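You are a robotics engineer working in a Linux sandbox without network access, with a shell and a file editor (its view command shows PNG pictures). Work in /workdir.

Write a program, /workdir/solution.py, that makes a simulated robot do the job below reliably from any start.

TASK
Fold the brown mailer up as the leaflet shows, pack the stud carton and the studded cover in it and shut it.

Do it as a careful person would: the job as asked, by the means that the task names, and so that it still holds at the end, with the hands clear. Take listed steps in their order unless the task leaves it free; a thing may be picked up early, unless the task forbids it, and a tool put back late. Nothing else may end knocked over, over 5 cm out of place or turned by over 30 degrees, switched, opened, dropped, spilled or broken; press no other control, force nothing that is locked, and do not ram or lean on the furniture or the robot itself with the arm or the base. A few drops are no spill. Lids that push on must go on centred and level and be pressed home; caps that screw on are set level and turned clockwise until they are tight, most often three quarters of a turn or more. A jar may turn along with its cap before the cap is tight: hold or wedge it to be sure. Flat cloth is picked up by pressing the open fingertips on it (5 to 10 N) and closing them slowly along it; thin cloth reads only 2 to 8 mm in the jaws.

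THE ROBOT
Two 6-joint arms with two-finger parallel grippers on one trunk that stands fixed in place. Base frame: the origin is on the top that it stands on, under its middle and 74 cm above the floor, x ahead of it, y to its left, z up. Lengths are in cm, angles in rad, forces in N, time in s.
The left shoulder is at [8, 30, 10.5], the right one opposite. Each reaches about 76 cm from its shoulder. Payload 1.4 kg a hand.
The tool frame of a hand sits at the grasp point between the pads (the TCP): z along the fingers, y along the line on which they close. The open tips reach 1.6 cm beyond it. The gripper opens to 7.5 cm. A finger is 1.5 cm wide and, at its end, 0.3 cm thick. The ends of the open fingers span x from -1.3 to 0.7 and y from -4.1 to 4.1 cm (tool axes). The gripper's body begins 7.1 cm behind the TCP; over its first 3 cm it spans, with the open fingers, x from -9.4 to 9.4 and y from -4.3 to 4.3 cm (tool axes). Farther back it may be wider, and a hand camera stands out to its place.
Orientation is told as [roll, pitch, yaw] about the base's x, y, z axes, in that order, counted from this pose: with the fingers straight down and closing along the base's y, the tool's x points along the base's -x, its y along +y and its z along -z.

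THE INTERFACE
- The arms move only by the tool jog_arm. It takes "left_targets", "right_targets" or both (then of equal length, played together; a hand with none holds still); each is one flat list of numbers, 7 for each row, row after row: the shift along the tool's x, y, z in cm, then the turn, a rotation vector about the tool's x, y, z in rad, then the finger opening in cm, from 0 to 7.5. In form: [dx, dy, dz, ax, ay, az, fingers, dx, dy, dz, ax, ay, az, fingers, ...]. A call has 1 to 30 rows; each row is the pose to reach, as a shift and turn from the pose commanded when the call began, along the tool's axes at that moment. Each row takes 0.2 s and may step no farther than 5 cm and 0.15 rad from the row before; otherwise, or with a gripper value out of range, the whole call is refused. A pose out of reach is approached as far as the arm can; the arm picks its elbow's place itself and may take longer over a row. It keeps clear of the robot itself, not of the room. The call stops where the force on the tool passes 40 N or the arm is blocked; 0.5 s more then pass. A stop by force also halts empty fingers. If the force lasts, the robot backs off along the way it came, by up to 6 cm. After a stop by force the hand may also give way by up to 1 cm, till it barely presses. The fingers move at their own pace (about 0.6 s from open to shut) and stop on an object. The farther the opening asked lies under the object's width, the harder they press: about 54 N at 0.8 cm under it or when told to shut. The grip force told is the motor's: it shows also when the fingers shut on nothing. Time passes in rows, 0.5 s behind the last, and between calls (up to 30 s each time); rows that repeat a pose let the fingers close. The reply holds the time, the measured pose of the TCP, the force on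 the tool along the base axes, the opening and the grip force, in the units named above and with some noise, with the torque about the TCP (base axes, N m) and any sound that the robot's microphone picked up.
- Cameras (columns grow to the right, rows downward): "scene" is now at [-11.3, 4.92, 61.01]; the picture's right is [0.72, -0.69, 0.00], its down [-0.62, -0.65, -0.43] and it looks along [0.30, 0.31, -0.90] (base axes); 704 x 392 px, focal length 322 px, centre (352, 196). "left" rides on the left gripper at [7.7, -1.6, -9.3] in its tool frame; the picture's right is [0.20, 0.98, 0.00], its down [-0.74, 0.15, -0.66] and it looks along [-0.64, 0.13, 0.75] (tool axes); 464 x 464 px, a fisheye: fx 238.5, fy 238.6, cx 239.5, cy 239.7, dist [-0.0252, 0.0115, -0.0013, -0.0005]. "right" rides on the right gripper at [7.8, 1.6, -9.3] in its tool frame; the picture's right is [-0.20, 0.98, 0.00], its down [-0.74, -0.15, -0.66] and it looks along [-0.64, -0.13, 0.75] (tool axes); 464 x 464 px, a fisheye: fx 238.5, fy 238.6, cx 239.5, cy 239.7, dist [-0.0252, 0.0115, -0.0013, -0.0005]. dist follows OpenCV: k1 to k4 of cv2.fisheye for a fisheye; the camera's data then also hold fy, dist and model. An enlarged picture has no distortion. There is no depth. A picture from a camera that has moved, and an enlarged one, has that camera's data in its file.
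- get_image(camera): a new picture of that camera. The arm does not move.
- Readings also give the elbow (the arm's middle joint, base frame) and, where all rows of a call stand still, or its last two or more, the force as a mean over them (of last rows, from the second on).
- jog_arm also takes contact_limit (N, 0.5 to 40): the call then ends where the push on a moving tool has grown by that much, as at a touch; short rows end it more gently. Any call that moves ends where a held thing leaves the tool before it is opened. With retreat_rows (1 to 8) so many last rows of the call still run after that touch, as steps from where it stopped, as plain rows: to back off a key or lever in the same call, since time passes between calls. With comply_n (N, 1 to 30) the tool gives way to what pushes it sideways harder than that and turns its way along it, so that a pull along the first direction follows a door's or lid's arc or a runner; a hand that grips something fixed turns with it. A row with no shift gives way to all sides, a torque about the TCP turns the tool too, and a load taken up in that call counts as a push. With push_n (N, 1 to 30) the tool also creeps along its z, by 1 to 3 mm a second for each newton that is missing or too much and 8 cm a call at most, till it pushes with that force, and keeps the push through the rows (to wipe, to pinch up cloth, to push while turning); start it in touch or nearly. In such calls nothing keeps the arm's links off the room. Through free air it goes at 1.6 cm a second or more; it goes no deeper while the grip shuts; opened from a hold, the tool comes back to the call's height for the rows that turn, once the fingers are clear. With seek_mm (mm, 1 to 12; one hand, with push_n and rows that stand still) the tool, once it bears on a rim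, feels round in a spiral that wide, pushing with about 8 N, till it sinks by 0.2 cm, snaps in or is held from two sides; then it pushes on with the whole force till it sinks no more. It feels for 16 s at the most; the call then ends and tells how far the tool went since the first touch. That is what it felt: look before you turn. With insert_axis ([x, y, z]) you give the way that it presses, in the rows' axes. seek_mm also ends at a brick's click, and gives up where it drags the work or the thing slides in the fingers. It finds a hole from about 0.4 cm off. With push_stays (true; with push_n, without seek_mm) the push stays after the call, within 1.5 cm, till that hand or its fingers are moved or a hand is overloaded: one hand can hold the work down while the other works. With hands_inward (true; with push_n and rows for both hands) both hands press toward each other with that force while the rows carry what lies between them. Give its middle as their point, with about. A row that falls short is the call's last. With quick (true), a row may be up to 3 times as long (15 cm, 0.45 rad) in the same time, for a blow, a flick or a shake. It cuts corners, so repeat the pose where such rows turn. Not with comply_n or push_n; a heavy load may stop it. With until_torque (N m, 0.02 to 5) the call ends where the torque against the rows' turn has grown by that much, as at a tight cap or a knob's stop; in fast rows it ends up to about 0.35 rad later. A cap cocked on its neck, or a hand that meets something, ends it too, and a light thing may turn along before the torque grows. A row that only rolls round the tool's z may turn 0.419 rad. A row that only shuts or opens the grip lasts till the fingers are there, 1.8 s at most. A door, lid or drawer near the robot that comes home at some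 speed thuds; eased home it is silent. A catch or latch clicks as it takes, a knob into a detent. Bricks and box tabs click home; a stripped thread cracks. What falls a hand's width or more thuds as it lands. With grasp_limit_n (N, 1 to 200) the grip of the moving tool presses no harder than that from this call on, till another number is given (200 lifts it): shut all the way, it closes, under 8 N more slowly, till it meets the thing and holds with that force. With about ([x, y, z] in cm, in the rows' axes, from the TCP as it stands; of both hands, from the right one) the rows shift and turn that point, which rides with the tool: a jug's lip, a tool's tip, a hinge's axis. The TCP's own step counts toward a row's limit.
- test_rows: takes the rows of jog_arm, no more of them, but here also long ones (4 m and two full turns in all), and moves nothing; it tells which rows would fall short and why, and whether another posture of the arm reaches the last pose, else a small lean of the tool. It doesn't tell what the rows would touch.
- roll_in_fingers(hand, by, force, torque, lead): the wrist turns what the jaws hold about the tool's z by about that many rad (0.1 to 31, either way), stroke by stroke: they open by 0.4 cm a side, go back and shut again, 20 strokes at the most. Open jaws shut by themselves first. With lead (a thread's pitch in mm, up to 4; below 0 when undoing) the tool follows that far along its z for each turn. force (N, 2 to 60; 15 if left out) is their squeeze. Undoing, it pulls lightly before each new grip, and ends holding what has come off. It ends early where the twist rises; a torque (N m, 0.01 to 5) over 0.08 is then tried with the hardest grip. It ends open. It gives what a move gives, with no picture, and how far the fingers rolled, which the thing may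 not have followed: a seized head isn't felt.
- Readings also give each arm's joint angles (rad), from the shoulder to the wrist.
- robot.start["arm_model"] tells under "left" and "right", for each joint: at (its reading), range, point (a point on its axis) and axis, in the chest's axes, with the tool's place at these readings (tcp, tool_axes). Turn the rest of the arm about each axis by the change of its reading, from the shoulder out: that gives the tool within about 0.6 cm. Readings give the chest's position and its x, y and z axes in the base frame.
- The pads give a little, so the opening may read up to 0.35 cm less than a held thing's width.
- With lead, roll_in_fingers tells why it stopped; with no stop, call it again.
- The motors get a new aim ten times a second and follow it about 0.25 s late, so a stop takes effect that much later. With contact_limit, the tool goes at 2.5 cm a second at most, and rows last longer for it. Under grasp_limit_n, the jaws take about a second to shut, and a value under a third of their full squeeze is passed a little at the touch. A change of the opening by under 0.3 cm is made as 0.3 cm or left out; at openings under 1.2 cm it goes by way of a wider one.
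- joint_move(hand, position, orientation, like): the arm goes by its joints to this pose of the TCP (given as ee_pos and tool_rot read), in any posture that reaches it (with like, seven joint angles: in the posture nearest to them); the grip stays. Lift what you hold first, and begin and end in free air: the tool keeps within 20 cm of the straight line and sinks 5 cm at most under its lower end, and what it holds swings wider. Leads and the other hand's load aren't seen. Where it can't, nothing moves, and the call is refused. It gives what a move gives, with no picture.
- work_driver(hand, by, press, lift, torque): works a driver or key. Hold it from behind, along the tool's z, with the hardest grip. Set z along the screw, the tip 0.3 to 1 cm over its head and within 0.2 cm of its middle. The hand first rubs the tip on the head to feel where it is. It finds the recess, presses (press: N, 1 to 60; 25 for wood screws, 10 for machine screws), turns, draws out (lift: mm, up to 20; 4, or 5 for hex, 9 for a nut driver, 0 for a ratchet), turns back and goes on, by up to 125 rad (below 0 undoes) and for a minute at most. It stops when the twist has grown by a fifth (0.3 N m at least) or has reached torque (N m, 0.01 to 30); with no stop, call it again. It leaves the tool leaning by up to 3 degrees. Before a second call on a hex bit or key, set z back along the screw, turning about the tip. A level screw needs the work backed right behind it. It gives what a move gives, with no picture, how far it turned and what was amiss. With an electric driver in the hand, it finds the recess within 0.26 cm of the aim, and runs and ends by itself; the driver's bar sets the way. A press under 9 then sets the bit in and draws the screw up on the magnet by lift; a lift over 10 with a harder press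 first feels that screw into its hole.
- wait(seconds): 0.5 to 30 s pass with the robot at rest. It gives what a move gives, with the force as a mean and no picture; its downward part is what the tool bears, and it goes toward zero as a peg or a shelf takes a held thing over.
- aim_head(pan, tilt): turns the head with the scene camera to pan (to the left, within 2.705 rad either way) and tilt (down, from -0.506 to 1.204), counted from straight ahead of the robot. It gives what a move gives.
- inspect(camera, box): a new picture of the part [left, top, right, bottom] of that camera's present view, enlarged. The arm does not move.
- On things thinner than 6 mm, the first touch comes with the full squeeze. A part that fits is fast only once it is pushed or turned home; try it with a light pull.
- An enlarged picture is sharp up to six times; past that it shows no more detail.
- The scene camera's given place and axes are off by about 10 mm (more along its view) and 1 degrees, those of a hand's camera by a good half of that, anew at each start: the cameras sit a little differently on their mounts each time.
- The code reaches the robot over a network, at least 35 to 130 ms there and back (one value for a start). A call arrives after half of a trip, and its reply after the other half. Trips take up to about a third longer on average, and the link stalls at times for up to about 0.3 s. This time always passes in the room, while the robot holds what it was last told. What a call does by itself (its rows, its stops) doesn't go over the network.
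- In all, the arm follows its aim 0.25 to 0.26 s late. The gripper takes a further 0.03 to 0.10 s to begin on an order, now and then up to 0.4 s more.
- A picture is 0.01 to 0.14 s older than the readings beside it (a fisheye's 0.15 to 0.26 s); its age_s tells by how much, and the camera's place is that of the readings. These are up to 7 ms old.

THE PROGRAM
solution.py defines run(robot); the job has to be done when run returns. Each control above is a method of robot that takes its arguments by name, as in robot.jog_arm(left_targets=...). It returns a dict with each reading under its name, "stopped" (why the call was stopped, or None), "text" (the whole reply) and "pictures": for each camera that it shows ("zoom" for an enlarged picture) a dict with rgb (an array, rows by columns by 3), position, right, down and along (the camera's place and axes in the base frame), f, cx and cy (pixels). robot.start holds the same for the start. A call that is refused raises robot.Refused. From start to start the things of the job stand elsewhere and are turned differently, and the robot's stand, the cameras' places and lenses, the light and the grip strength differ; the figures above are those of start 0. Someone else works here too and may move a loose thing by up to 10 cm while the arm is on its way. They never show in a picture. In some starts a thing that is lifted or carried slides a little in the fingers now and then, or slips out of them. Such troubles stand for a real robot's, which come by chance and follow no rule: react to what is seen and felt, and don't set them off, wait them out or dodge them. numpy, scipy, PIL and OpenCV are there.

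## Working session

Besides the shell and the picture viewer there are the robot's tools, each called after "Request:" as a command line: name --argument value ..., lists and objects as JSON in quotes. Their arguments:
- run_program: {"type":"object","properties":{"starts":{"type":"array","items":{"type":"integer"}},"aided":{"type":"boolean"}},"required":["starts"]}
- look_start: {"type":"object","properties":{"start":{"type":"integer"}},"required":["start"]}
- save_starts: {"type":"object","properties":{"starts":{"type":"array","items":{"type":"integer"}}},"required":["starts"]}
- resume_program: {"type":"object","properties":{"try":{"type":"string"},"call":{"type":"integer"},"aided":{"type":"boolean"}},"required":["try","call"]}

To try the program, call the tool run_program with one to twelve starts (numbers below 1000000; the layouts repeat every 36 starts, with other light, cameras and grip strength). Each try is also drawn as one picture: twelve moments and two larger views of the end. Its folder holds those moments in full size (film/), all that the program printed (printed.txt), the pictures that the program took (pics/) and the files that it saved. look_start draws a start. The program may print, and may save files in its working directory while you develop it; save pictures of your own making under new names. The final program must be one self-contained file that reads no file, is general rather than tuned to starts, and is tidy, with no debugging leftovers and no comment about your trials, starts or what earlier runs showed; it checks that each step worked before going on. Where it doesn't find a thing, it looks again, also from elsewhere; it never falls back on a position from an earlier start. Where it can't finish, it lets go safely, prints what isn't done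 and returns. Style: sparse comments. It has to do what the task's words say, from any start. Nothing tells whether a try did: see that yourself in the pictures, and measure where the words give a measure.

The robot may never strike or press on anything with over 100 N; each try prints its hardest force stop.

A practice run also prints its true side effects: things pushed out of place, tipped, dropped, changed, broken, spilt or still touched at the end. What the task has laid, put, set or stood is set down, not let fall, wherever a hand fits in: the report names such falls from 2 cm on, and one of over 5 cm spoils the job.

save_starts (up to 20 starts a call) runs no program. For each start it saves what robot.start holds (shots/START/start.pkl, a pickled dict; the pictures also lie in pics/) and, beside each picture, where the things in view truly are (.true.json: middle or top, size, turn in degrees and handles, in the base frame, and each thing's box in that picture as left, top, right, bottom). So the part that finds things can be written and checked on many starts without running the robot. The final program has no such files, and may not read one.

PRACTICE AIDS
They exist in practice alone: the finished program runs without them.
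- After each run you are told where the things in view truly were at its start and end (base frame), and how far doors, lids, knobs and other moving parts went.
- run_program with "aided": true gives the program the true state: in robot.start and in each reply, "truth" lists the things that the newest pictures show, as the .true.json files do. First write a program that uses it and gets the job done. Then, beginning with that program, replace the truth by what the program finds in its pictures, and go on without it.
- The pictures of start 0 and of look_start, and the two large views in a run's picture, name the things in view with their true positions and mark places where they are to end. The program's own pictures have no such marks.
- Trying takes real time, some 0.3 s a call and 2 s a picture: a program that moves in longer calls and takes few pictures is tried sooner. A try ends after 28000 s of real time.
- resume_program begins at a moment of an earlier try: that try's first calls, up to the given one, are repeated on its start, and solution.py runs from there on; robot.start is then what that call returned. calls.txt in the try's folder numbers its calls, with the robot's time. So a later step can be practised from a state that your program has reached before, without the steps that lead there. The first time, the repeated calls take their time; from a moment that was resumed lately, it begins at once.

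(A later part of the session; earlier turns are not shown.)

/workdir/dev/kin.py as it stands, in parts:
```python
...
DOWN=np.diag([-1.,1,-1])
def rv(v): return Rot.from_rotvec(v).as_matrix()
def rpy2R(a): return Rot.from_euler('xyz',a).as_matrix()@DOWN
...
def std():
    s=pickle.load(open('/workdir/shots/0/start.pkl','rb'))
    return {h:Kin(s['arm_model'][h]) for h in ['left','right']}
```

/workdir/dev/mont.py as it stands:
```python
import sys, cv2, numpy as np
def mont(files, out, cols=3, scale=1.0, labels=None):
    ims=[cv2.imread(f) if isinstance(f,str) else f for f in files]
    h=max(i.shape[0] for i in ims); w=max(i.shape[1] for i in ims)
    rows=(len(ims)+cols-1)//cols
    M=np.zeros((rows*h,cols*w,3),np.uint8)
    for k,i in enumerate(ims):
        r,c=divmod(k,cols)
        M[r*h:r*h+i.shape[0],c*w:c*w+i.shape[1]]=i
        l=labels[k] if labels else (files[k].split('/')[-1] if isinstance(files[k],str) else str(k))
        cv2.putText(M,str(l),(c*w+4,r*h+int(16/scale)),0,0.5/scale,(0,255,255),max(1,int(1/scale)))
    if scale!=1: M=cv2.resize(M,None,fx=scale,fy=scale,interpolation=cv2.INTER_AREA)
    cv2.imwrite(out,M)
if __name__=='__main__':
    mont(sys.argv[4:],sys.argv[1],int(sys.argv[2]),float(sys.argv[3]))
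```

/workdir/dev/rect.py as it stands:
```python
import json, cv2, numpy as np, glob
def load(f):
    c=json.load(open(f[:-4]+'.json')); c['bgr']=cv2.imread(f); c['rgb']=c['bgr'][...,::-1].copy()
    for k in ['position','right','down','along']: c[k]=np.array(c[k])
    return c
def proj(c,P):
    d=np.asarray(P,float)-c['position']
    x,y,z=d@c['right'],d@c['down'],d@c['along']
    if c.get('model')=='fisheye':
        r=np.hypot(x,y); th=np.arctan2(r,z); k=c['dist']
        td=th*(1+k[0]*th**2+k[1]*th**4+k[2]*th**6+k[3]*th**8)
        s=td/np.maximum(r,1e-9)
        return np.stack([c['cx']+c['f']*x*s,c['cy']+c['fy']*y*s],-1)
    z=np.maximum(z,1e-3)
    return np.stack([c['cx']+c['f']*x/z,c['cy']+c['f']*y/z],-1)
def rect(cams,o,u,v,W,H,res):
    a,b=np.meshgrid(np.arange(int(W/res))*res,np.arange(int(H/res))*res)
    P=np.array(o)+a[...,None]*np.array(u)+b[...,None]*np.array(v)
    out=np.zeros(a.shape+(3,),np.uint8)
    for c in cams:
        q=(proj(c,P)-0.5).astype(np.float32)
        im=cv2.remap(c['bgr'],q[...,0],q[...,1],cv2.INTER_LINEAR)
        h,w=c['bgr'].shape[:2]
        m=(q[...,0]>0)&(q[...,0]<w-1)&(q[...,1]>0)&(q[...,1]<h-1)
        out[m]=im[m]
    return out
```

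```bash
cd /workdir; cat > dev/lib.py <<'E'
import numpy as np, json, os, pickle
from kin import *
from scipy.spatial.transform import Slerp
np.set_printoptions(precision=2,suppress=True,linewidth=200)
H=('left','right')
def logm(R): return Rot.from_matrix(R).as_rotvec()
def Rz(d): return rv([0,0,np.radians(d)])
def Ry(d): return rv([0,np.radians(d),0])
def Rx(d): return rv([np.radians(d),0,0])
SH={'front wall':'FW','back wall':'BW','left front ear':'rFE','right front ear':'lFE','left back ear':'rBE','right back ear':'lBE','left outer wall':'rOW','right outer wall':'lOW','left wall top':'rWT','right wall top':'lWT','left inner wall':'rIW','right inner wall':'lIW','lid':'LID','left lid wing':'rWG','right lid wing':'lWG'}
class Bot:
    def __init__(s,robot,state=None):
        s.r=robot; s.last=robot.start; s.T={}; s.n=0
        s.K=std()
        s.cmd={h:s.meas(h) for h in H}; s.op={h:7.5 for h in H}
        s.hist={}
        if state:
            st=pickle.load(open(f'/workdir/runs/{state[0]}/hist.pkl','rb'))
            s.hist={k:v for k,v in st.items() if k<=state[1]}
            s.n=state[1]; s.cmd,s.op,s.T=pickle.loads(st[state[1]])
        s.note(robot.start,0)
    def note(s,r,inc=1):
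        s.n+=inc
        if 'left_ee_pos' in r: s.last=r
        for t in r.get('truth') or []:
            n=t['name'].replace('brown mailer ','')
            s.T[SH.get(n,n)]=t
        s.hist[s.n]=pickle.dumps((s.cmd,s.op,s.T)); pickle.dump(s.hist,open('hist.pkl','wb'))
        return r
    def call(s,name,**k):
        try: r=getattr(s.r,name)(**k)
        except s.r.Refused: s.n+=1; raise
        return s.note(r)
    def meas(s,h): return np.array(s.last[h+'_ee_pos']),rpy2R(s.last[h+'_tool_rot'])
    def q(s,h): return np.array(s.last[h+'_joint angles'])[[0,1,3,4,5,6]]
    def show(s,tag=''):
        m=s.T.get('brown mailer',{})
        print(f'[{s.n}] {tag} box',m.get('centre'),m.get('yaw'),m.get('tilt'),' '.join(f"{k}={t['now']:.0f}" for k,t in s.T.items() if 'now' in t and abs(t['now'])>=1.5))
    def rep(s,h):
        p,R=s.meas(h);c,C=s.cmd[h]
        print(f'   [{s.n}] {h[0]} p',p,'dp',p-c,'dR',np.degrees(logm(R@C.T)).round(1),'F',s.last[h+'_ft_force'],'op',s.last[h+'_opening'],s.last['stopped'] or '',s.last.get('sound',''))
    def go(s,left=None,right=None,v=2.5,w=0.12,hold=0,**kw):
        way={h:([x] if isinstance(x,tuple) else x) for h,x in (('left',left),('right',right)) if x is not None}
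        N=max(len(x) for x in way.values())
        cur={h:(*s.cmd[h],s.op[h]) for h in way}; path={h:[] for h in way}
        for i in range(N):
            nx={}
            for h in way:
                t=tuple(way[h][min(i,len(way[h])-1)])+(None,None)
                nx[h]=tuple(cur[h][j] if t[j] is None else (np.array(t[j],float) if j<2 else t[j]) for j in range(3))
            n=max(1,int(np.ceil(max(max(np.linalg.norm(nx[h][0]-cur[h][0])/v,np.linalg.norm(logm(cur[h][1].T@nx[h][1]))/w) for h in way)-1e-6)))
            for h in way:
                a,b=cur[h],nx[h]; d=logm(a[1].T@b[1])
                for k in range(1,n+1):
                    f=k/n; path[h].append((a[0]+f*(b[0]-a[0]),a[1]@rv(f*d),a[2]+f*(b[2]-a[2])))
            cur=nx
        for h in way: path[h]+=[path[h][-1]]*hold
        L=len(next(iter(path.values())))
        for i in range(0,L,30):
            a={}
            for h in way:
                p0,R0=s.cmd[h]
                a[h+'_targets']=[round(float(x),5) for p,R,o in path[h][i:i+30] for x in (*(R0.T@(p-p0)),*logm(R0.T@R),o)]
            for h in way:
                p,R,o=path[h][i:i+30][-1]; s.cmd[h]=(p,R); s.op[h]=o
            r=s.call('jog_arm',**a,**kw)
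            if r['stopped']:
                print('   STOP',r['stopped']); break
        return r
    def pic(s,c='scene'): return s.call('get_image',camera=c)['pictures'][c]
    def zoom(s,box,c='scene'): return s.call('inspect',camera=c,box=[int(b) for b in box])['pictures']['zoom']
    def head(s,p,t): return s.call('aim_head',pan=p,tilt=t)
E
cat > solution.py <<'E'
import sys; sys.path.insert(0,'/workdir/dev')
from lib import *
def run(robot):
    b=Bot(robot)
    r=b.go(right=([25,-55,13],Rz(-50)@DOWN),left=([25,55,13],Rz(50)@DOWN),v=4)
    print(r['text'][:1500], r['pictures'].keys()); b.rep('left'); b.rep('right')
    r=b.go(right=([6,-62,13],Rz(-90)@DOWN),v=4)
    b.rep('right')
    b.head(-0.6,1.2)
    b.pic()
    for x in range(230,470,110):
        for y in range(90,330,60):
            b.zoom([x,y,min(704,x+125),min(392,y+70)])
    json.dump(b.T,open('T.json','w'))
E
```

```text
(no output)
```

Request:
run_program --starts '[5]' --aided true

```text
start 5: the program ran to its end; ended at 6 s after 16 calls; force stops 0; side effects: none; picture: runs/007_start5/film.png
truly, at the start (base frame, cm): brown mailer middle [26.8, -17.3, 0.2], turned 60.0 degrees; stud carton middle [22.3, 13.2, 1.0], turned -66.0 degrees; brown mailer inside top [26.5, -17.1, 0.3], turned 60.0 degrees; studded cover middle [34.4, 15.8, 0.9], turned -45.0 degrees; brown mailer front wall middle [34.7, -21.9, 0.2], turned to 0.0 degrees (shut 90.0, open 0.0); brown mailer left front ear middle [28.0, -33.3, 0.2], turned to -0.0 degrees (shut 90.0, open 0.0); brown mailer right front ear middle [41.3, -10.4, 0.2], turned to -0.0 degrees (shut 90.0, open 0.0); brown mailer left outer wall middle [19.8, -29.3, 0.2], turned to 0.0 degrees (shut 90.0, open 0.0);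 brown mailer left wall top middle [18.1, -32.2, 0.2], turned to 0.0 degrees (shut 90.0, open 0.0); brown mailer left inner wall middle [16.4, -35.1, 0.2], turned to 0.0 degrees (shut 90.0, open 0.0); brown mailer right outer wall middle [33.8, -5.3, 0.2], turned to 0.0 degrees (shut 90.0, open 0.0); brown mailer back wall middle [18.9, -12.6, 0.2], turned to -0.0 degrees (shut 90.0, open 0.0); brown mailer right wall top middle [35.5, -2.4, 0.2], turned to 0.0 degrees (shut 90.0, open 0.0); brown mailer left back ear middle [12.3, -24.1, 0.2], turned to 0.0 degrees (shut 90.0, open 0.0); brown mailer right inner wall middle [37.2, 0.5, 0.2], turned to 0.0 degrees (shut 90.0, open 0.0); brown mailer right back ear middle [25.7, -1.3, 0.2], turned to 0.0 degrees (shut 90.0, open 0.0)
truly, at the end (base frame, cm): brown mailer middle [26.8, -17.3, 0.2], turned 60.0 degrees; stud carton middle [22.3, 13.2, 1.0], turned -66.0 degrees; brown mailer inside top [26.5, -17.1, 0.3], turned 60.0 degrees; studded cover middle [34.4, 15.8, 0.9], turned -45.0 degrees; brown mailer left inner wall middle [16.4, -35.1, 0.2], turned to 0.0 degrees (shut 90.0, open 0.0); brown mailer left wall top middle [18.1, -32.2, 0.2], turned to 0.0 degrees (shut 90.0, open 0.0); brown mailer left outer wall middle [19.8, -29.3, 0.2], turned to 0.0 degrees (shut 90.0, open 0.0); brown mailer left front ear middle [28.0, -33.3, 0.2], turned to -0.0 degrees (shut 90.0, open 0.0); brown mailer left back ear middle [12.3, -24.1, 0.2], turned to 0.0 degrees (shut 90.0, open 0.0); leaflet middle [-16.0, -24.5, 13.3], turned 88.0 degrees; brown mailer left lid wing middle [4.9, -18.3, 0.2], turned to 0.0 degrees (shut 90.0, open 0.0)
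truly, parts that move: brown mailer front wall turns from 90 (shut) to 0 (open) degrees: 0 at the start, 0 to 0 on the way, 0 at the end; brown mailer left front ear turns from 90 (shut) to 0 (open) degrees: -0 at the start, -0 to -0 on the way, -0 at the end; brown mailer right front ear turns from 90 (shut) to 0 (open) degrees: -0 at the start, -0 to -0 on the way, -0 at the end; brown mailer left outer wall turns from 90 (shut) to 0 (open) degrees: 0 at the start, 0 to 0 on the way, 0 at the end; brown mailer left wall top turns from 90 (shut) to 0 (open) degrees: 0 at the start, 0 to 0 on the way, 0 at the end; brown mailer left inner wall turns from 90 (shut) to 0 (open) degrees: 0 at the start, 0 to 0 on the way, 0 at the end; brown mailer right outer wall turns from 90 (shut) to 0 (open) degrees: 0 at the start, 0 to 0 on the way, 0 at the end; brown mailer back wall turns from 90 (shut) to 0 (open) degrees: -0 at the start, -0 to -0 on the way, -0 at the end
time: 2.2
left_ee_pos: [24.89, 54.7, 12.91]
left_tool_rot: [0.0, -0.005, 0.874]
left_ft_force: [-3.4, -3.6, -2.1]
left_moment: [0.04, -0.06, 0.04]
left_opening: 7.5
left_finger_force: 0.1
left_joint angles: [-0.913, 0.314, 0.0, 1.443, 1.379, 1.569, -0.038]
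left_elbow: [12.21, 38.0, 35.57]
right_ee_pos: [25.02, -54.83, 13.1]
right_tool_rot: [-0.003, -0.003, -0.871]
right_ft_force: [-2.6, 3.4, -1.6]
right_moment: [0.01, -0.01, -0.03]
right_opening: 7.5
right_finger_force: 0.1
right_joint angles: [-0.911, 0.325, 0.0, 1.422, 1.391, 1.573, -0.04]
right_elbow: [12.39, -38.21, 35.51]
left joints allow a turn about the tool's z of: [2.094, -2.094]
right joints allow a turn about the tool's z of: [2.094, -2.094]
chest position: [0.03, -0.0, 10.48]
chest axes: [[1.0, 0.0, 0.0], [0.0, 1.0, 0.0], [0.0, 0.0, 1.0]]
head pan, tilt: [-0.424, 0.939] dict_keys([])
   [1] l p [24.89 54.7  12.91] dp [-0.11 -0.3  -0.09] dR [ 0.2 -0.2  0.1] F [-3.4, -3.6, -2.1] op 7.5  
   [1] r p [ 25.02 -54.83  13.1 ] dp [0.02 0.17 0.1 ] dR [-0.2  0.   0.1] F [-2.6, 3.4, -1.6] op 7.5  
   [2] r p [  6.11 -61.87  12.95] dp [ 0.11  0.13 -0.05] dR [-0.1  0.2  0.5] F [0.4, 5.8, -2.6] op 7.5
```

```bash
cd /workdir; python3 - <<'E'
import sys; sys.path.insert(0,'dev')
from rect import *
d='runs/007_start5'
cams=[load(d+'/pics/004_scene.png')]+[load(f) for f in sorted(glob.glob(d+'/pics/*zoom.png'))]
a=np.radians(59.6-90); X=np.array([np.cos(a),np.sin(a),0]);Y=np.array([-np.sin(a),np.cos(a),0])
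o=np.array([26.8,-17.3,0.3])+20*X+28*Y
im=rect(cams,o,-Y,-X,56,56,0.04)
for i in range(0,57,2):
    cv2.line(im,(i*25,0),(i*25,10),(0,0,255));cv2.putText(im,str(28-i),(i*25-8,22),0,0.4,(0,0,255))
    cv2.line(im,(0,i*25),(10,i*25),(0,0,255));cv2.putText(im,str(20-i),(12,i*25+4),0,0.4,(0,0,255))
cv2.imwrite('viz/a.png',im)
# hinge places in the mailer's frame
from collections import defaultdict
D=defaultdict(list)
for i in range(36):
    T={}
    for c in ['scene','left','right']:
        for t in json.load(open(f'shots/{i}/pics/000_{c}.true.json'))['things']: T[t['name']]=t
    m=T['brown mailer'];c=np.array(m['centre'])
    k=[n for n in T if 'inner wall' in n][0]; v=np.array(T[k]['handles'][0])-c
    a=np.arctan2(v[1],v[0])+(-1 if 'right' in k else 1)*np.pi/2
    R=np.array([[np.cos(a),np.sin(a),0],[-np.sin(a),np.cos(a),0],[0,0,1]])
    for n,t in T.items():
        if 'pivot' in t: D[n].append(np.r_[(R@(t['pivot']-c))[:2],(R@(t['centre']-c))[:2],(R@(t['handles'][0]-c))[:2] if 'handles' in t else [0,0],(R@t['axis'])[:2]])
        if n=='leaflet': print(i,t)
for n in sorted(D): print(n,len(D[n]),np.mean(D[n],0).round(2))
E
```

```text
Traceback (most recent call last):
  File "<stdin>", line 4, in <module>
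  File "/workdir/dev/rect.py", line 3, in load
    c=json.load(open(f[:-4]+'.json')); c['bgr']=cv2.imread(f); c['rgb']=c['bgr'][...,::-1].copy()
                ~~~~^^^^^^^^^^^^^^^^
FileNotFoundError: [Errno 2] No such file or directory: 'runs/007_start5/pics/004_scene.json'
```

View /workdir/viz/a.png

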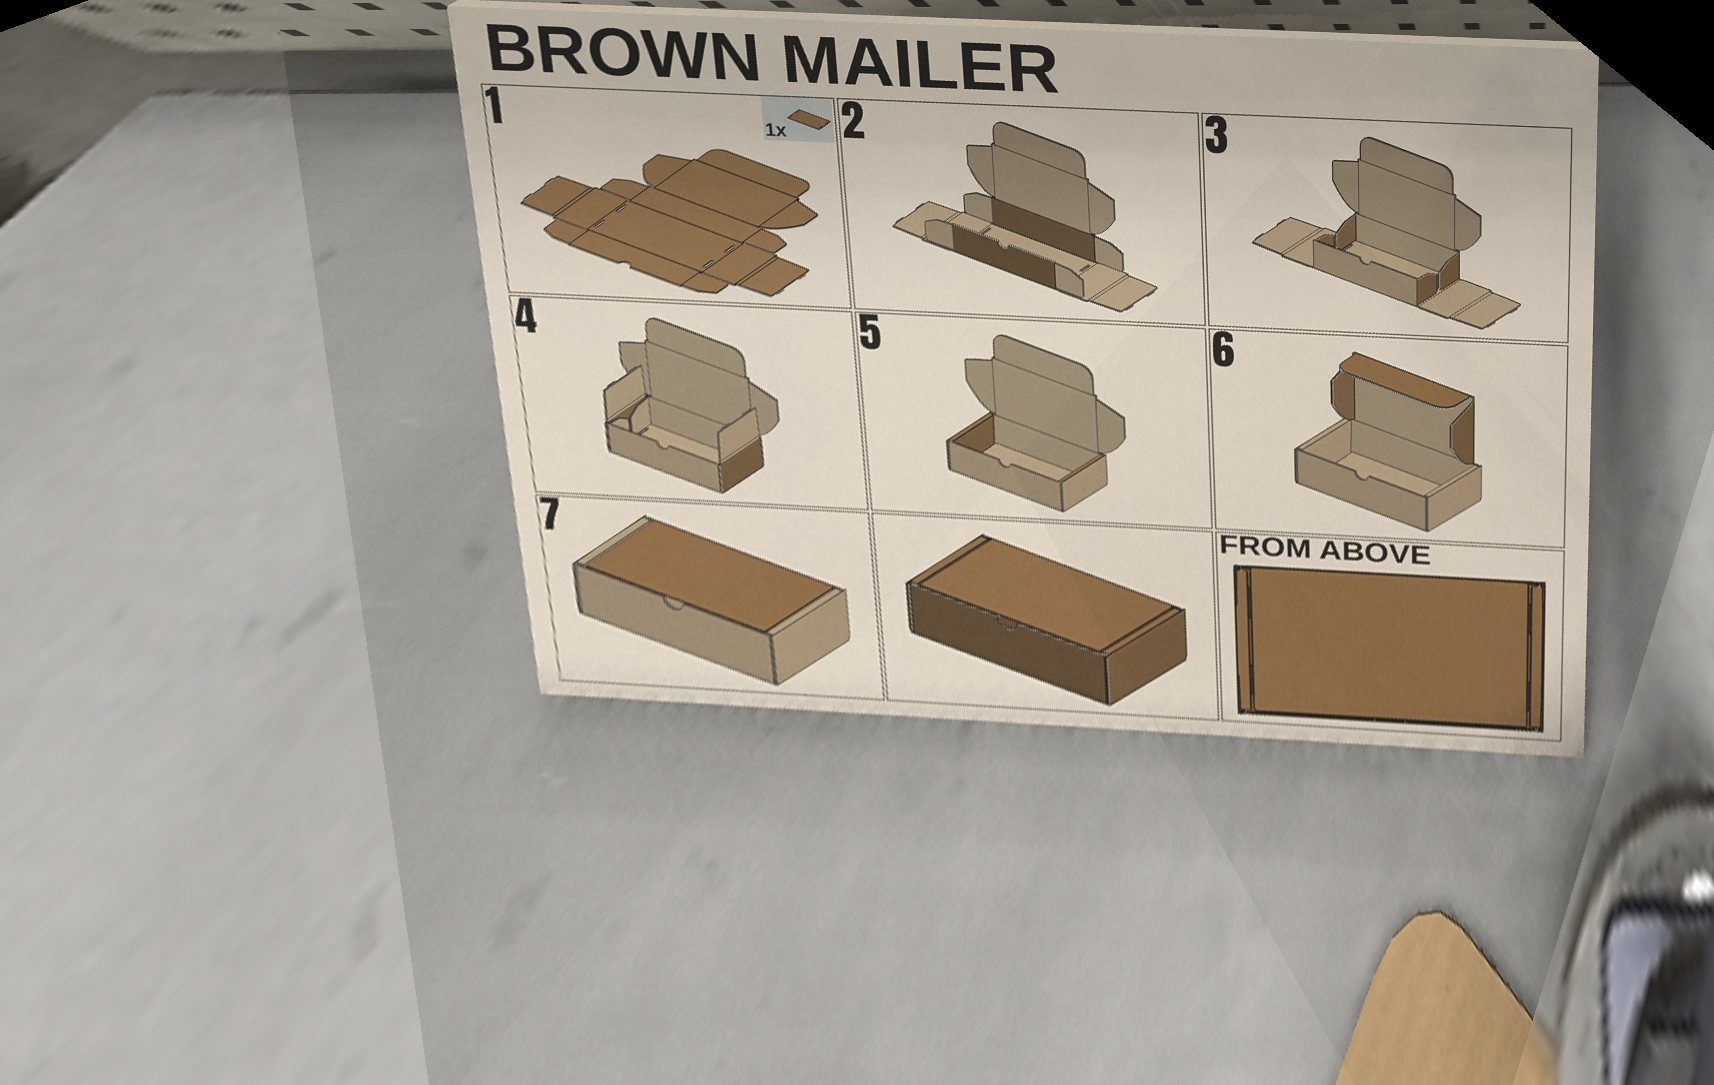

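```bash
cd /workdir; ls runs/007_start5/pics | grep png | tr '\n' ' '; python3 - <<'E'
import sys; sys.path.insert(0,'dev')
from rect import *
d='runs/007_start5'
cams=[load(sorted(glob.glob(d+'/pics/*scene.png'))[-1])]+[load(f) for f in sorted(glob.glob(d+'/pics/*zoom.png'))]
a=np.radians(59.6-90); X=np.array([np.cos(a),np.sin(a),0]);Y=np.array([-np.sin(a),np.cos(a),0])
o=np.array([26.8,-17.3,0.3])+20*X+28*Y
im=rect(cams,o,-Y,-X,56,56,0.04)
for i in range(0,57,2):
    cv2.line(im,(i*25,0),(i*25,10),(0,0,255));cv2.putText(im,str(28-i),(i*25-8,22),0,0.4,(0,0,255))
    cv2.line(im,(0,i*25),(10,i*25),(0,0,255));cv2.putText(im,str(20-i),(12,i*25+4),0,0.4,(0,0,255))
cv2.imwrite('viz/b.png',im)
# hinge places in the mailer's frame
from collections import defaultdict
D=defaultdict(list)
for i in range(36):
    T={}
    for c in ['scene','left','right']:
        for t in json.load(open(f'shots/{i}/pics/000_{c}.true.json'))['things']: T[t['name']]=t
    m=T['brown mailer'];c=np.array(m['centre'])
    k=[n for n in T if 'inner wall' in n][0]; v=np.array(T[k]['handles'][0])-c
    a=np.arctan2(v[1],v[0])+(-1 if 'right' in k else 1)*np.pi/2
    R=np.array([[np.cos(a),np.sin(a),0],[-np.sin(a),np.cos(a),0],[0,0,1]])
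    for n,t in T.items():
        if 'pivot' in t: D[n].append(np.r_[(R@(t['pivot']-c))[:2],(R@(t['centre']-c))[:2],(R@(t['handles'][0]-c))[:2] if 'handles' in t else [0,0],(R@t['axis'])[:2]])
        if n=='leaflet': print(i,t)
for n in sorted(D): print(n,len(D[n]),np.mean(D[n],0).round(2))
E
```

```text
000_left.png 000_right.png 000_scene.png 005_scene.png 006_zoom.png 007_zoom.png 008_zoom.png 009_zoom.png 010_zoom.png 011_zoom.png 012_zoom.png 013_zoom.png 014_zoom.png 015_zoom.png 016_zoom.png 017_zoom.png 12 {'name': 'leaflet', 'centre': [-16.3, 29.6, 13.3], 'size': [42.0, 19.3, 26.5], 'yaw': 93.0, 'tilt': 0, 'foot_top_z': [0.0, 26.5]}
brown mailer back wall 33 [-6.16 -0.   -9.22 -0.01  0.    0.   -0.    1.  ]
brown mailer front wall 32 [ 6.15 -0.    9.17 -0.    0.    0.    0.   -1.  ]
brown mailer left back ear 28 [ -9.28 -10.49  -9.06 -13.23  -8.68 -15.44  -1.    -0.  ]
brown mailer left front ear 36 [  9.27 -10.49   9.07 -13.23   8.68 -15.44  -1.    -0.  ]
brown mailer left inner wall 32 [ -0.   -17.61   0.   -20.62  -0.   -22.84  -1.    -0.  ]
brown mailer left lid wing 9 [-18.07  -9.69 -18.35 -11.96 -19.67 -14.1   -1.    -0.  ]
brown mailer left outer wall 35 [-1.000e-02 -1.084e+01  0.000e+00 -1.390e+01  0.000e+00  0.000e+00
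 -1.000e+00 -0.000e+00]
brown mailer left wall top 36 [-1.000e-02 -1.694e+01 -0.000e+00 -1.729e+01  0.000e+00  0.000e+00
 -1.000e+00 -0.000e+00]
brown mailer lid 13 [-1.224e+01 -0.000e+00 -1.823e+01  1.000e-02  0.000e+00  0.000e+00
  0.000e+00  1.000e+00]
brown mailer right back ear 31 [-9.29 10.48 -9.08 13.24 -8.68 15.44  1.    0.  ]
brown mailer right front ear 32 [ 9.27 10.49  9.05 13.23  8.66 15.44  1.    0.  ]
brown mailer right inner wall 28 [-1.000e-02  1.760e+01 -2.000e-02  2.061e+01 -1.000e-02  2.284e+01
  1.000e+00  0.000e+00]
brown mailer right lid wing 10 [-18.09   9.7  -18.36  11.97 -19.67  14.09   1.    -0.  ]
brown mailer right outer wall 34 [-1.000e-02  1.083e+01 -1.000e-02  1.390e+01  0.000e+00  0.000e+00
  1.000e+00  0.000e+00]
brown mailer right wall top 32 [-1.000e-02  1.693e+01 -1.000e-02  1.728e+01  0.000e+00  0.000e+00
  1.000e+00  0.000e+00]
brown mailer tuck flap 2 [-2.426e+01 -1.000e-02 -2.695e+01 -0.000e+00 -2.885e+01 -1.000e-02
 -0.000e+00  1.000e+00]
```

View /workdir/viz/b.png

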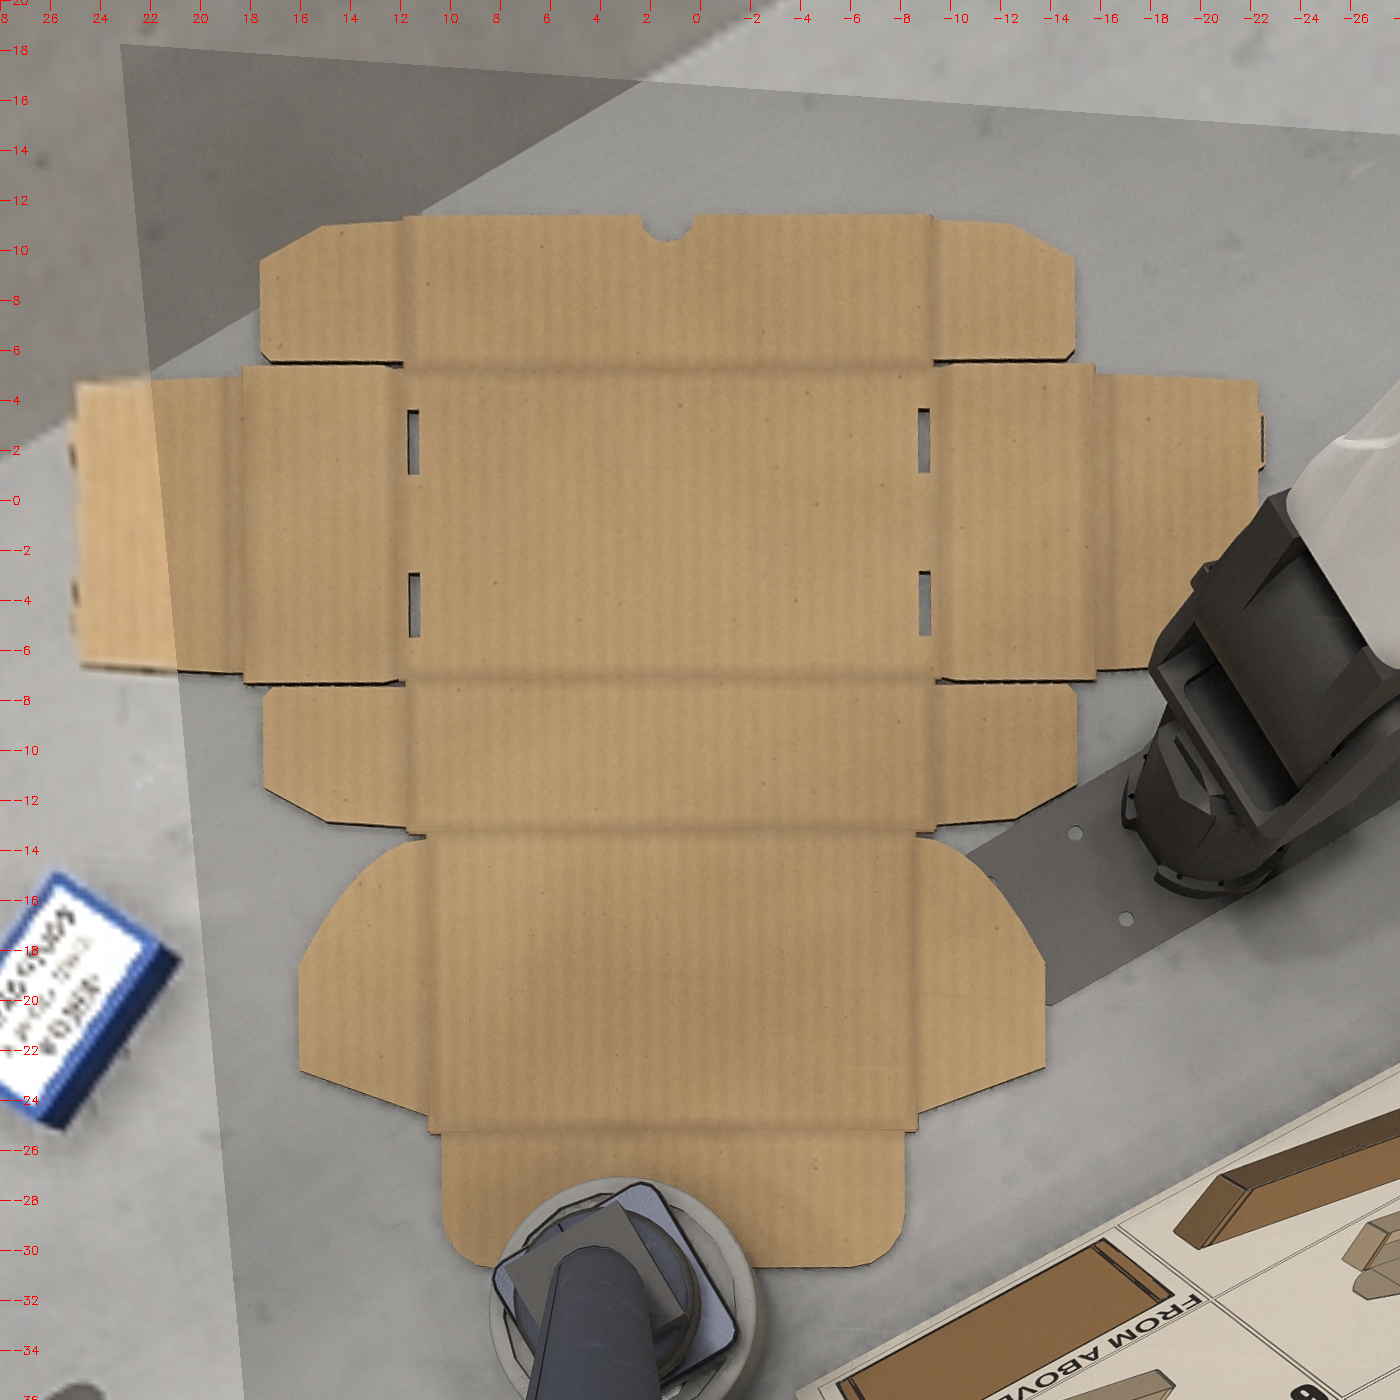

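```bash
cd /workdir; cat >> dev/lib.py <<'E'
    def zat(s,P,half=12,c='scene'):
        from rect import proj
        cam=s.cam
        q=proj(cam,np.array(P,float)); k=cam['f']/((np.array(P)-cam['position'])@cam['along'])*half
        return s.zoom([max(0,q[0]-k*1.79),max(0,q[1]-k),min(704,q[0]+k*1.79),min(392,q[1]+k)])
    def look(s,p=0,t=1.1):
        s.head(p,t); s.cam=s.pic(); return s.cam
def tool(z,x):
    z=np.array(z,float);z/=np.linalg.norm(z);x=np.array(x,float);x-=z*(x@z);x/=np.linalg.norm(x)
    return np.c_[x,np.cross(z,x),z]
E
cat > solution.py <<'E'
import sys; sys.path.insert(0,'/workdir/dev')
from lib import *
def run(robot):
    b=Bot(robot)
    b.look(0,0.9)
    z=np.array([0.3,-1,-0.15])
    R0=tool(z,[0,0,-1])
    b.go(left=[([30,20,18],Rz(-30)@Ry(-40)@DOWN),([18,-5,28],R0)],v=4)
    for roll in [0,-45,-90,-115,45,90]:
        for op in [7.5,0]:
            R=R0@Rz(roll)
            b.go(left=([18,-5,28],R,op),hold=3);b.rep('left')
            b.zat(np.array([18,-5,28])-6*R[:,2],11)
    b.pic('left')
E
cat > dev/short.py <<'E'
E
```

```text
(no output)
```

Request:
run_program --starts '[5]' --aided true

```text
start 5: the program ran to its end; ended at 34 s after 28 calls; force stops 0; side effects: none; picture: runs/008_start5/film.png
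truly, at the start (base frame, cm): brown mailer middle [26.8, -17.3, 0.2], turned 60.0 degrees; stud carton middle [22.3, 13.2, 1.0], turned -66.0 degrees; brown mailer inside top [26.5, -17.1, 0.3], turned 60.0 degrees; studded cover middle [34.4, 15.8, 0.9], turned -45.0 degrees; brown mailer front wall middle [34.7, -21.9, 0.2], turned to 0.0 degrees (shut 90.0, open 0.0); brown mailer left front ear middle [28.0, -33.3, 0.2], turned to -0.0 degrees (shut 90.0, open 0.0); brown mailer right front ear middle [41.3, -10.4, 0.2], turned to -0.0 degrees (shut 90.0, open 0.0); brown mailer left outer wall middle [19.8, -29.3, 0.2], turned to 0.0 degrees (shut 90.0, open 0.0); brown mailer left wall top middle [18.1, -32.2, 0.2], turned to 0.0 degrees (shut 90.0, open 0.0); brown mailer left inner wall middle [16.4, -35.1, 0.2], turned to 0.0 degrees (shut 90.0, open 0.0); brown mailer right outer wall middle [33.8, -5.3, 0.2], turned to 0.0 degrees (shut 90.0, open 0.0); brown mailer back wall middle [18.9, -12.6, 0.2], turned to -0.0 degrees (shut 90.0, open 0.0); brown mailer right wall top middle [35.5, -2.4, 0.2], turned to 0.0 degrees (shut 90.0, open 0.0); brown mailer left back ear middle [12.3, -24.1, 0.2], turned to 0.0 degrees (shut 90.0, open 0.0); brown mailer right inner wall middle [37.2, 0.5, 0.2], turned to 0.0 degrees (shut 90.0, open 0.0); brown mailer right back ear middle [25.7, -1.3, 0.2], turned to 0.0 degrees (shut 90.0, open 0.0)
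truly, at the end (base frame, cm): brown mailer middle [26.8, -17.3, 0.2], turned 60.0 degrees; stud carton middle [22.3, 13.2, 1.0], turned -66.0 degrees; brown mailer inside top [26.5, -17.1, 0.3], turned 60.0 degrees; brown mailer front wall middle [34.7, -21.9, 0.2], turned to 0.0 degrees (shut 90.0, open 0.0); brown mailer left front ear middle [28.0, -33.3, 0.2], turned to -0.0 degrees (shut 90.0, open 0.0); brown mailer right front ear middle [41.3, -10.4, 0.2], turned to -0.0 degrees (shut 90.0, open 0.0); brown mailer left outer wall middle [19.8, -29.3, 0.2], turned to 0.0 degrees (shut 90.0, open 0.0); brown mailer left wall top middle [18.1, -32.2, 0.2], turned to 0.0 degrees (shut 90.0, open 0.0); brown mailer left inner wall middle [16.4, -35.1, 0.2], turned to 0.0 degrees (shut 90.0, open 0.0); brown mailer right back ear middle [25.7, -1.3, 0.2], turned to 0.0 degrees (shut 90.0, open 0.0); brown mailer right lid wing middle [17.0, 2.3, 0.2], turned to 0.0 degrees (shut 90.0, open 0.0); brown mailer back wall middle [18.9, -12.6, 0.2], turned to -0.0 degrees (shut 90.0, open 0.0); brown mailer lid middle [11.1, -8.1, 0.2], turned to -0.0 degrees (shut 90.0, open 0.0); brown mailer right outer wall middle [33.8, -5.3, 0.2], turned to 0.0 degrees (shut 90.0, open 0.0); brown mailer right wall top middle [35.5, -2.4, 0.2], turned to 0.0 degrees (shut 90.0, open 0.0); brown mailer left back ear middle [12.3, -24.1, 0.2], turned to 0.0 degrees (shut 90.0, open 0.0)
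truly, parts that move: brown mailer front wall turns from 90 (shut) to 0 (open) degrees: 0 at the start, 0 to 0 on the way, 0 at the end; brown mailer left front ear turns from 90 (shut) to 0 (open) degrees: -0 at the start, -0 to -0 on the way, -0 at the end; brown mailer right front ear turns from 90 (shut) to 0 (open) degrees: -0 at the start, -0 to -0 on the way, -0 at the end; brown mailer left outer wall turns from 90 (shut) to 0 (open) degrees: 0 at the start, 0 to 0 on the way, 0 at the end; brown mailer left wall top turns from 90 (shut) to 0 (open) degrees: 0 at the start, 0 to 0 on the way, 0 at the end; brown mailer left inner wall turns from 90 (shut) to 0 (open) degrees: 0 at the start, 0 to 0 on the way, 0 at the end; brown mailer right outer wall turns from 90 (shut) to 0 (open) degrees: 0 at the start, 0 to 0 on the way, 0 at the end; brown mailer back wall turns from 90 (shut) to 0 (open) degrees: -0 at the start, -0 to -0 on the way, -0 at the end
   [4] l p [18.17 -4.83 28.44] dp [0.17 0.17 0.44] dR [-0.4  0.1  0.7] F [0.6, 0.6, 0.9] op 7.5  
   [6] l p [18.18 -4.95 28.29] dp [0.18 0.05 0.29] dR [-0.2  0.   0.6] F [1.5, 0.6, 1.4] op 0.0  
   [8] l p [17.93 -4.92 28.28] dp [-0.07  0.08  0.28] dR [ 0.1 -0.5  0. ] F [-1.1, -0.7, 1.2] op 7.5  
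   [10] l p [17.93 -4.92 28.27] dp [-0.07  0.08  0.27] dR [ 0.1 -0.4  0.1] F [-1.0, -0.6, 1.5] op 0.0  
   [12] l p [17.9  -4.96 28.33] dp [-0.1   0.04  0.33] dR [ 0.2 -0.8 -0.1] F [-0.4, -0.5, 1.4] op 7.5  
   [14] l p [17.89 -4.95 28.25] dp [-0.11  0.05  0.25] dR [ 0.1 -0.3 -0. ] F [-0.5, -0.2, 1.6] op 0.0  
   [16] l p [18.04 -5.   28.06] dp [0.04 0.   0.06] dR [ 0.1 -0.2  0. ] F [1.0, -0.4, 1.1] op 7.46  
   [18] l p [18.04 -4.99 28.06] dp [0.04 0.01 0.06] dR [ 0.1 -0.3 -0.1] F [0.4, -0.4, 0.1] op 0.0  
   [20] l p [18.05 -5.11 27.96] dp [ 0.05 -0.11 -0.04] dR [ 0.3  0.4 -0.2] F [1.7, 0.0, 0.6] op 7.46  
   [22] l p [18.09 -5.06 27.86] dp [ 0.09 -0.06 -0.14] dR [ 0.2  0.3 -0.2] F [0.6, -0.5, -1.3] op 0.0  
   [24] l p [18.16 -5.05 28.06] dp [ 0.16 -0.05  0.06] dR [0.3 0.3 0.1] F [0.2, -2.1, 1.4] op 7.5  
   [26] l p [18.13 -5.06 28.01] dp [ 0.13 -0.06  0.01] dR [0.1 0.1 0.1] F [1.3, -1.0, 1.2] op 0.0
```

```bash
cd /workdir; d=$(ls -d runs/* | tail -1); python3 dev/mont.py viz/a.png 3 0.9 $d/pics/*zoom.png
```

```text
(no output)
```

View /workdir/viz/a.png

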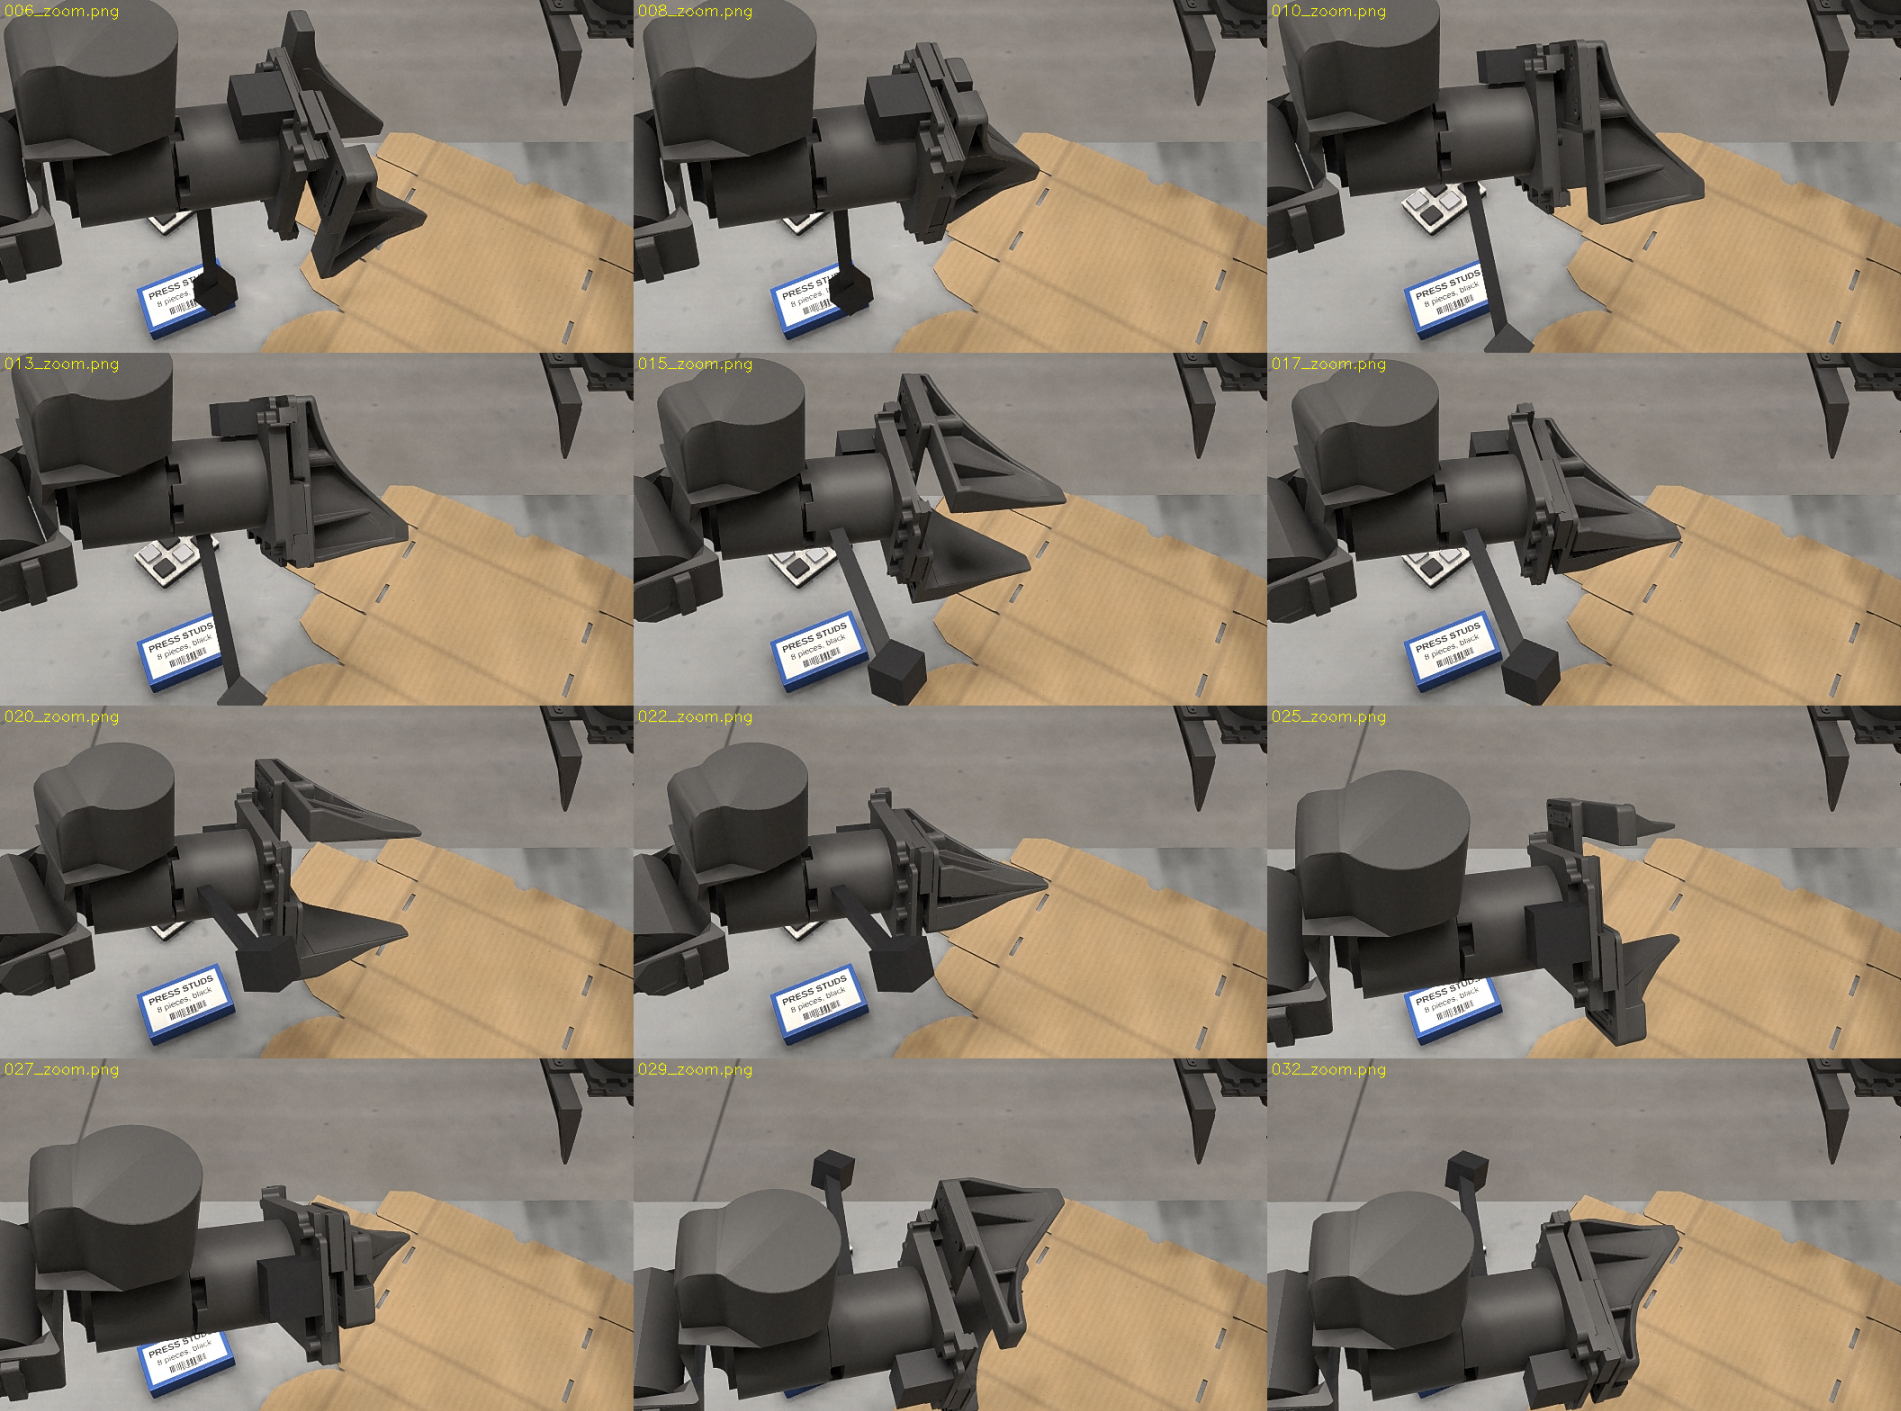

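```bash
cd /workdir; python3 - <<'E'
import sys; sys.path.insert(0,'dev')
from rect import *
from lib import *
from mont import mont
d='runs/008_start5/pics/'
R0=tool([0.3,-1,-0.15],[0,0,-1]);p=np.array([18,-5,28.2])
out=[]
for f,roll,pl in [('013',-45,0),('010',-45,0),('022',-115,1),('020',-115,1),('027',45,1),('025',45,1)]:
    R=R0@Rz(roll);c=load(d+f+'_zoom.png')
    print(R.T@(c['position']-p))
    a=R[:,pl]
    off=-3.75*R[:,1] if f=='010' else 0
    im=rect([c],p+off-20*R[:,2]-12*a,R[:,2],a,24,24,0.04)
    im=cv2.convertScaleAbs(im,alpha=1.6)
    for i in range(0,25,2):
        for j in range(0,25,2): cv2.circle(im,(i*25,j*25),1,(0,0,255),-1)
        cv2.putText(im,str(i-20),(i*25-8,22),0,0.4,(0,0,255));cv2.putText(im,str(i-12),(2,i*25+4),0,0.4,(0,0,255))
    out.append(im)
mont(out,'viz/a.png',3)
E
MUJOCO_GL=osmesa python3 -c "
import mujoco; print(mujoco.__version__)
m=mujoco.MjModel.from_xml_string('<mujoco><worldbody><geom size=\"1\"/></worldbody></mujoco>');r=mujoco.Renderer(m);print('ok')" 2>&1 | tail -1;  MUJOCO_GL=egl python3 -c "
import mujoco; print(mujoco.__version__)
m=mujoco.MjModel.from_xml_string('<mujoco><worldbody><geom size=\"1\"/></worldbody></mujoco>');r=mujoco.Renderer(m);print('ok')" 2>&1 | tail -1; python3 -c "import mujoco; print(mujoco.__version__)"
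```

```text
[ -6.67 -39.2  -16.92]
[ -6.67 -39.2  -16.92]
[ 34.56 -19.67 -16.92]
[ 34.56 -19.67 -16.92]
[-39.2    6.67 -16.92]
[-39.2    6.67 -16.92]
AttributeError: 'NoneType' object has no attribute 'glGetError'
AttributeError: 'NoneType' object has no attribute 'eglQueryString'
3.10.0
```

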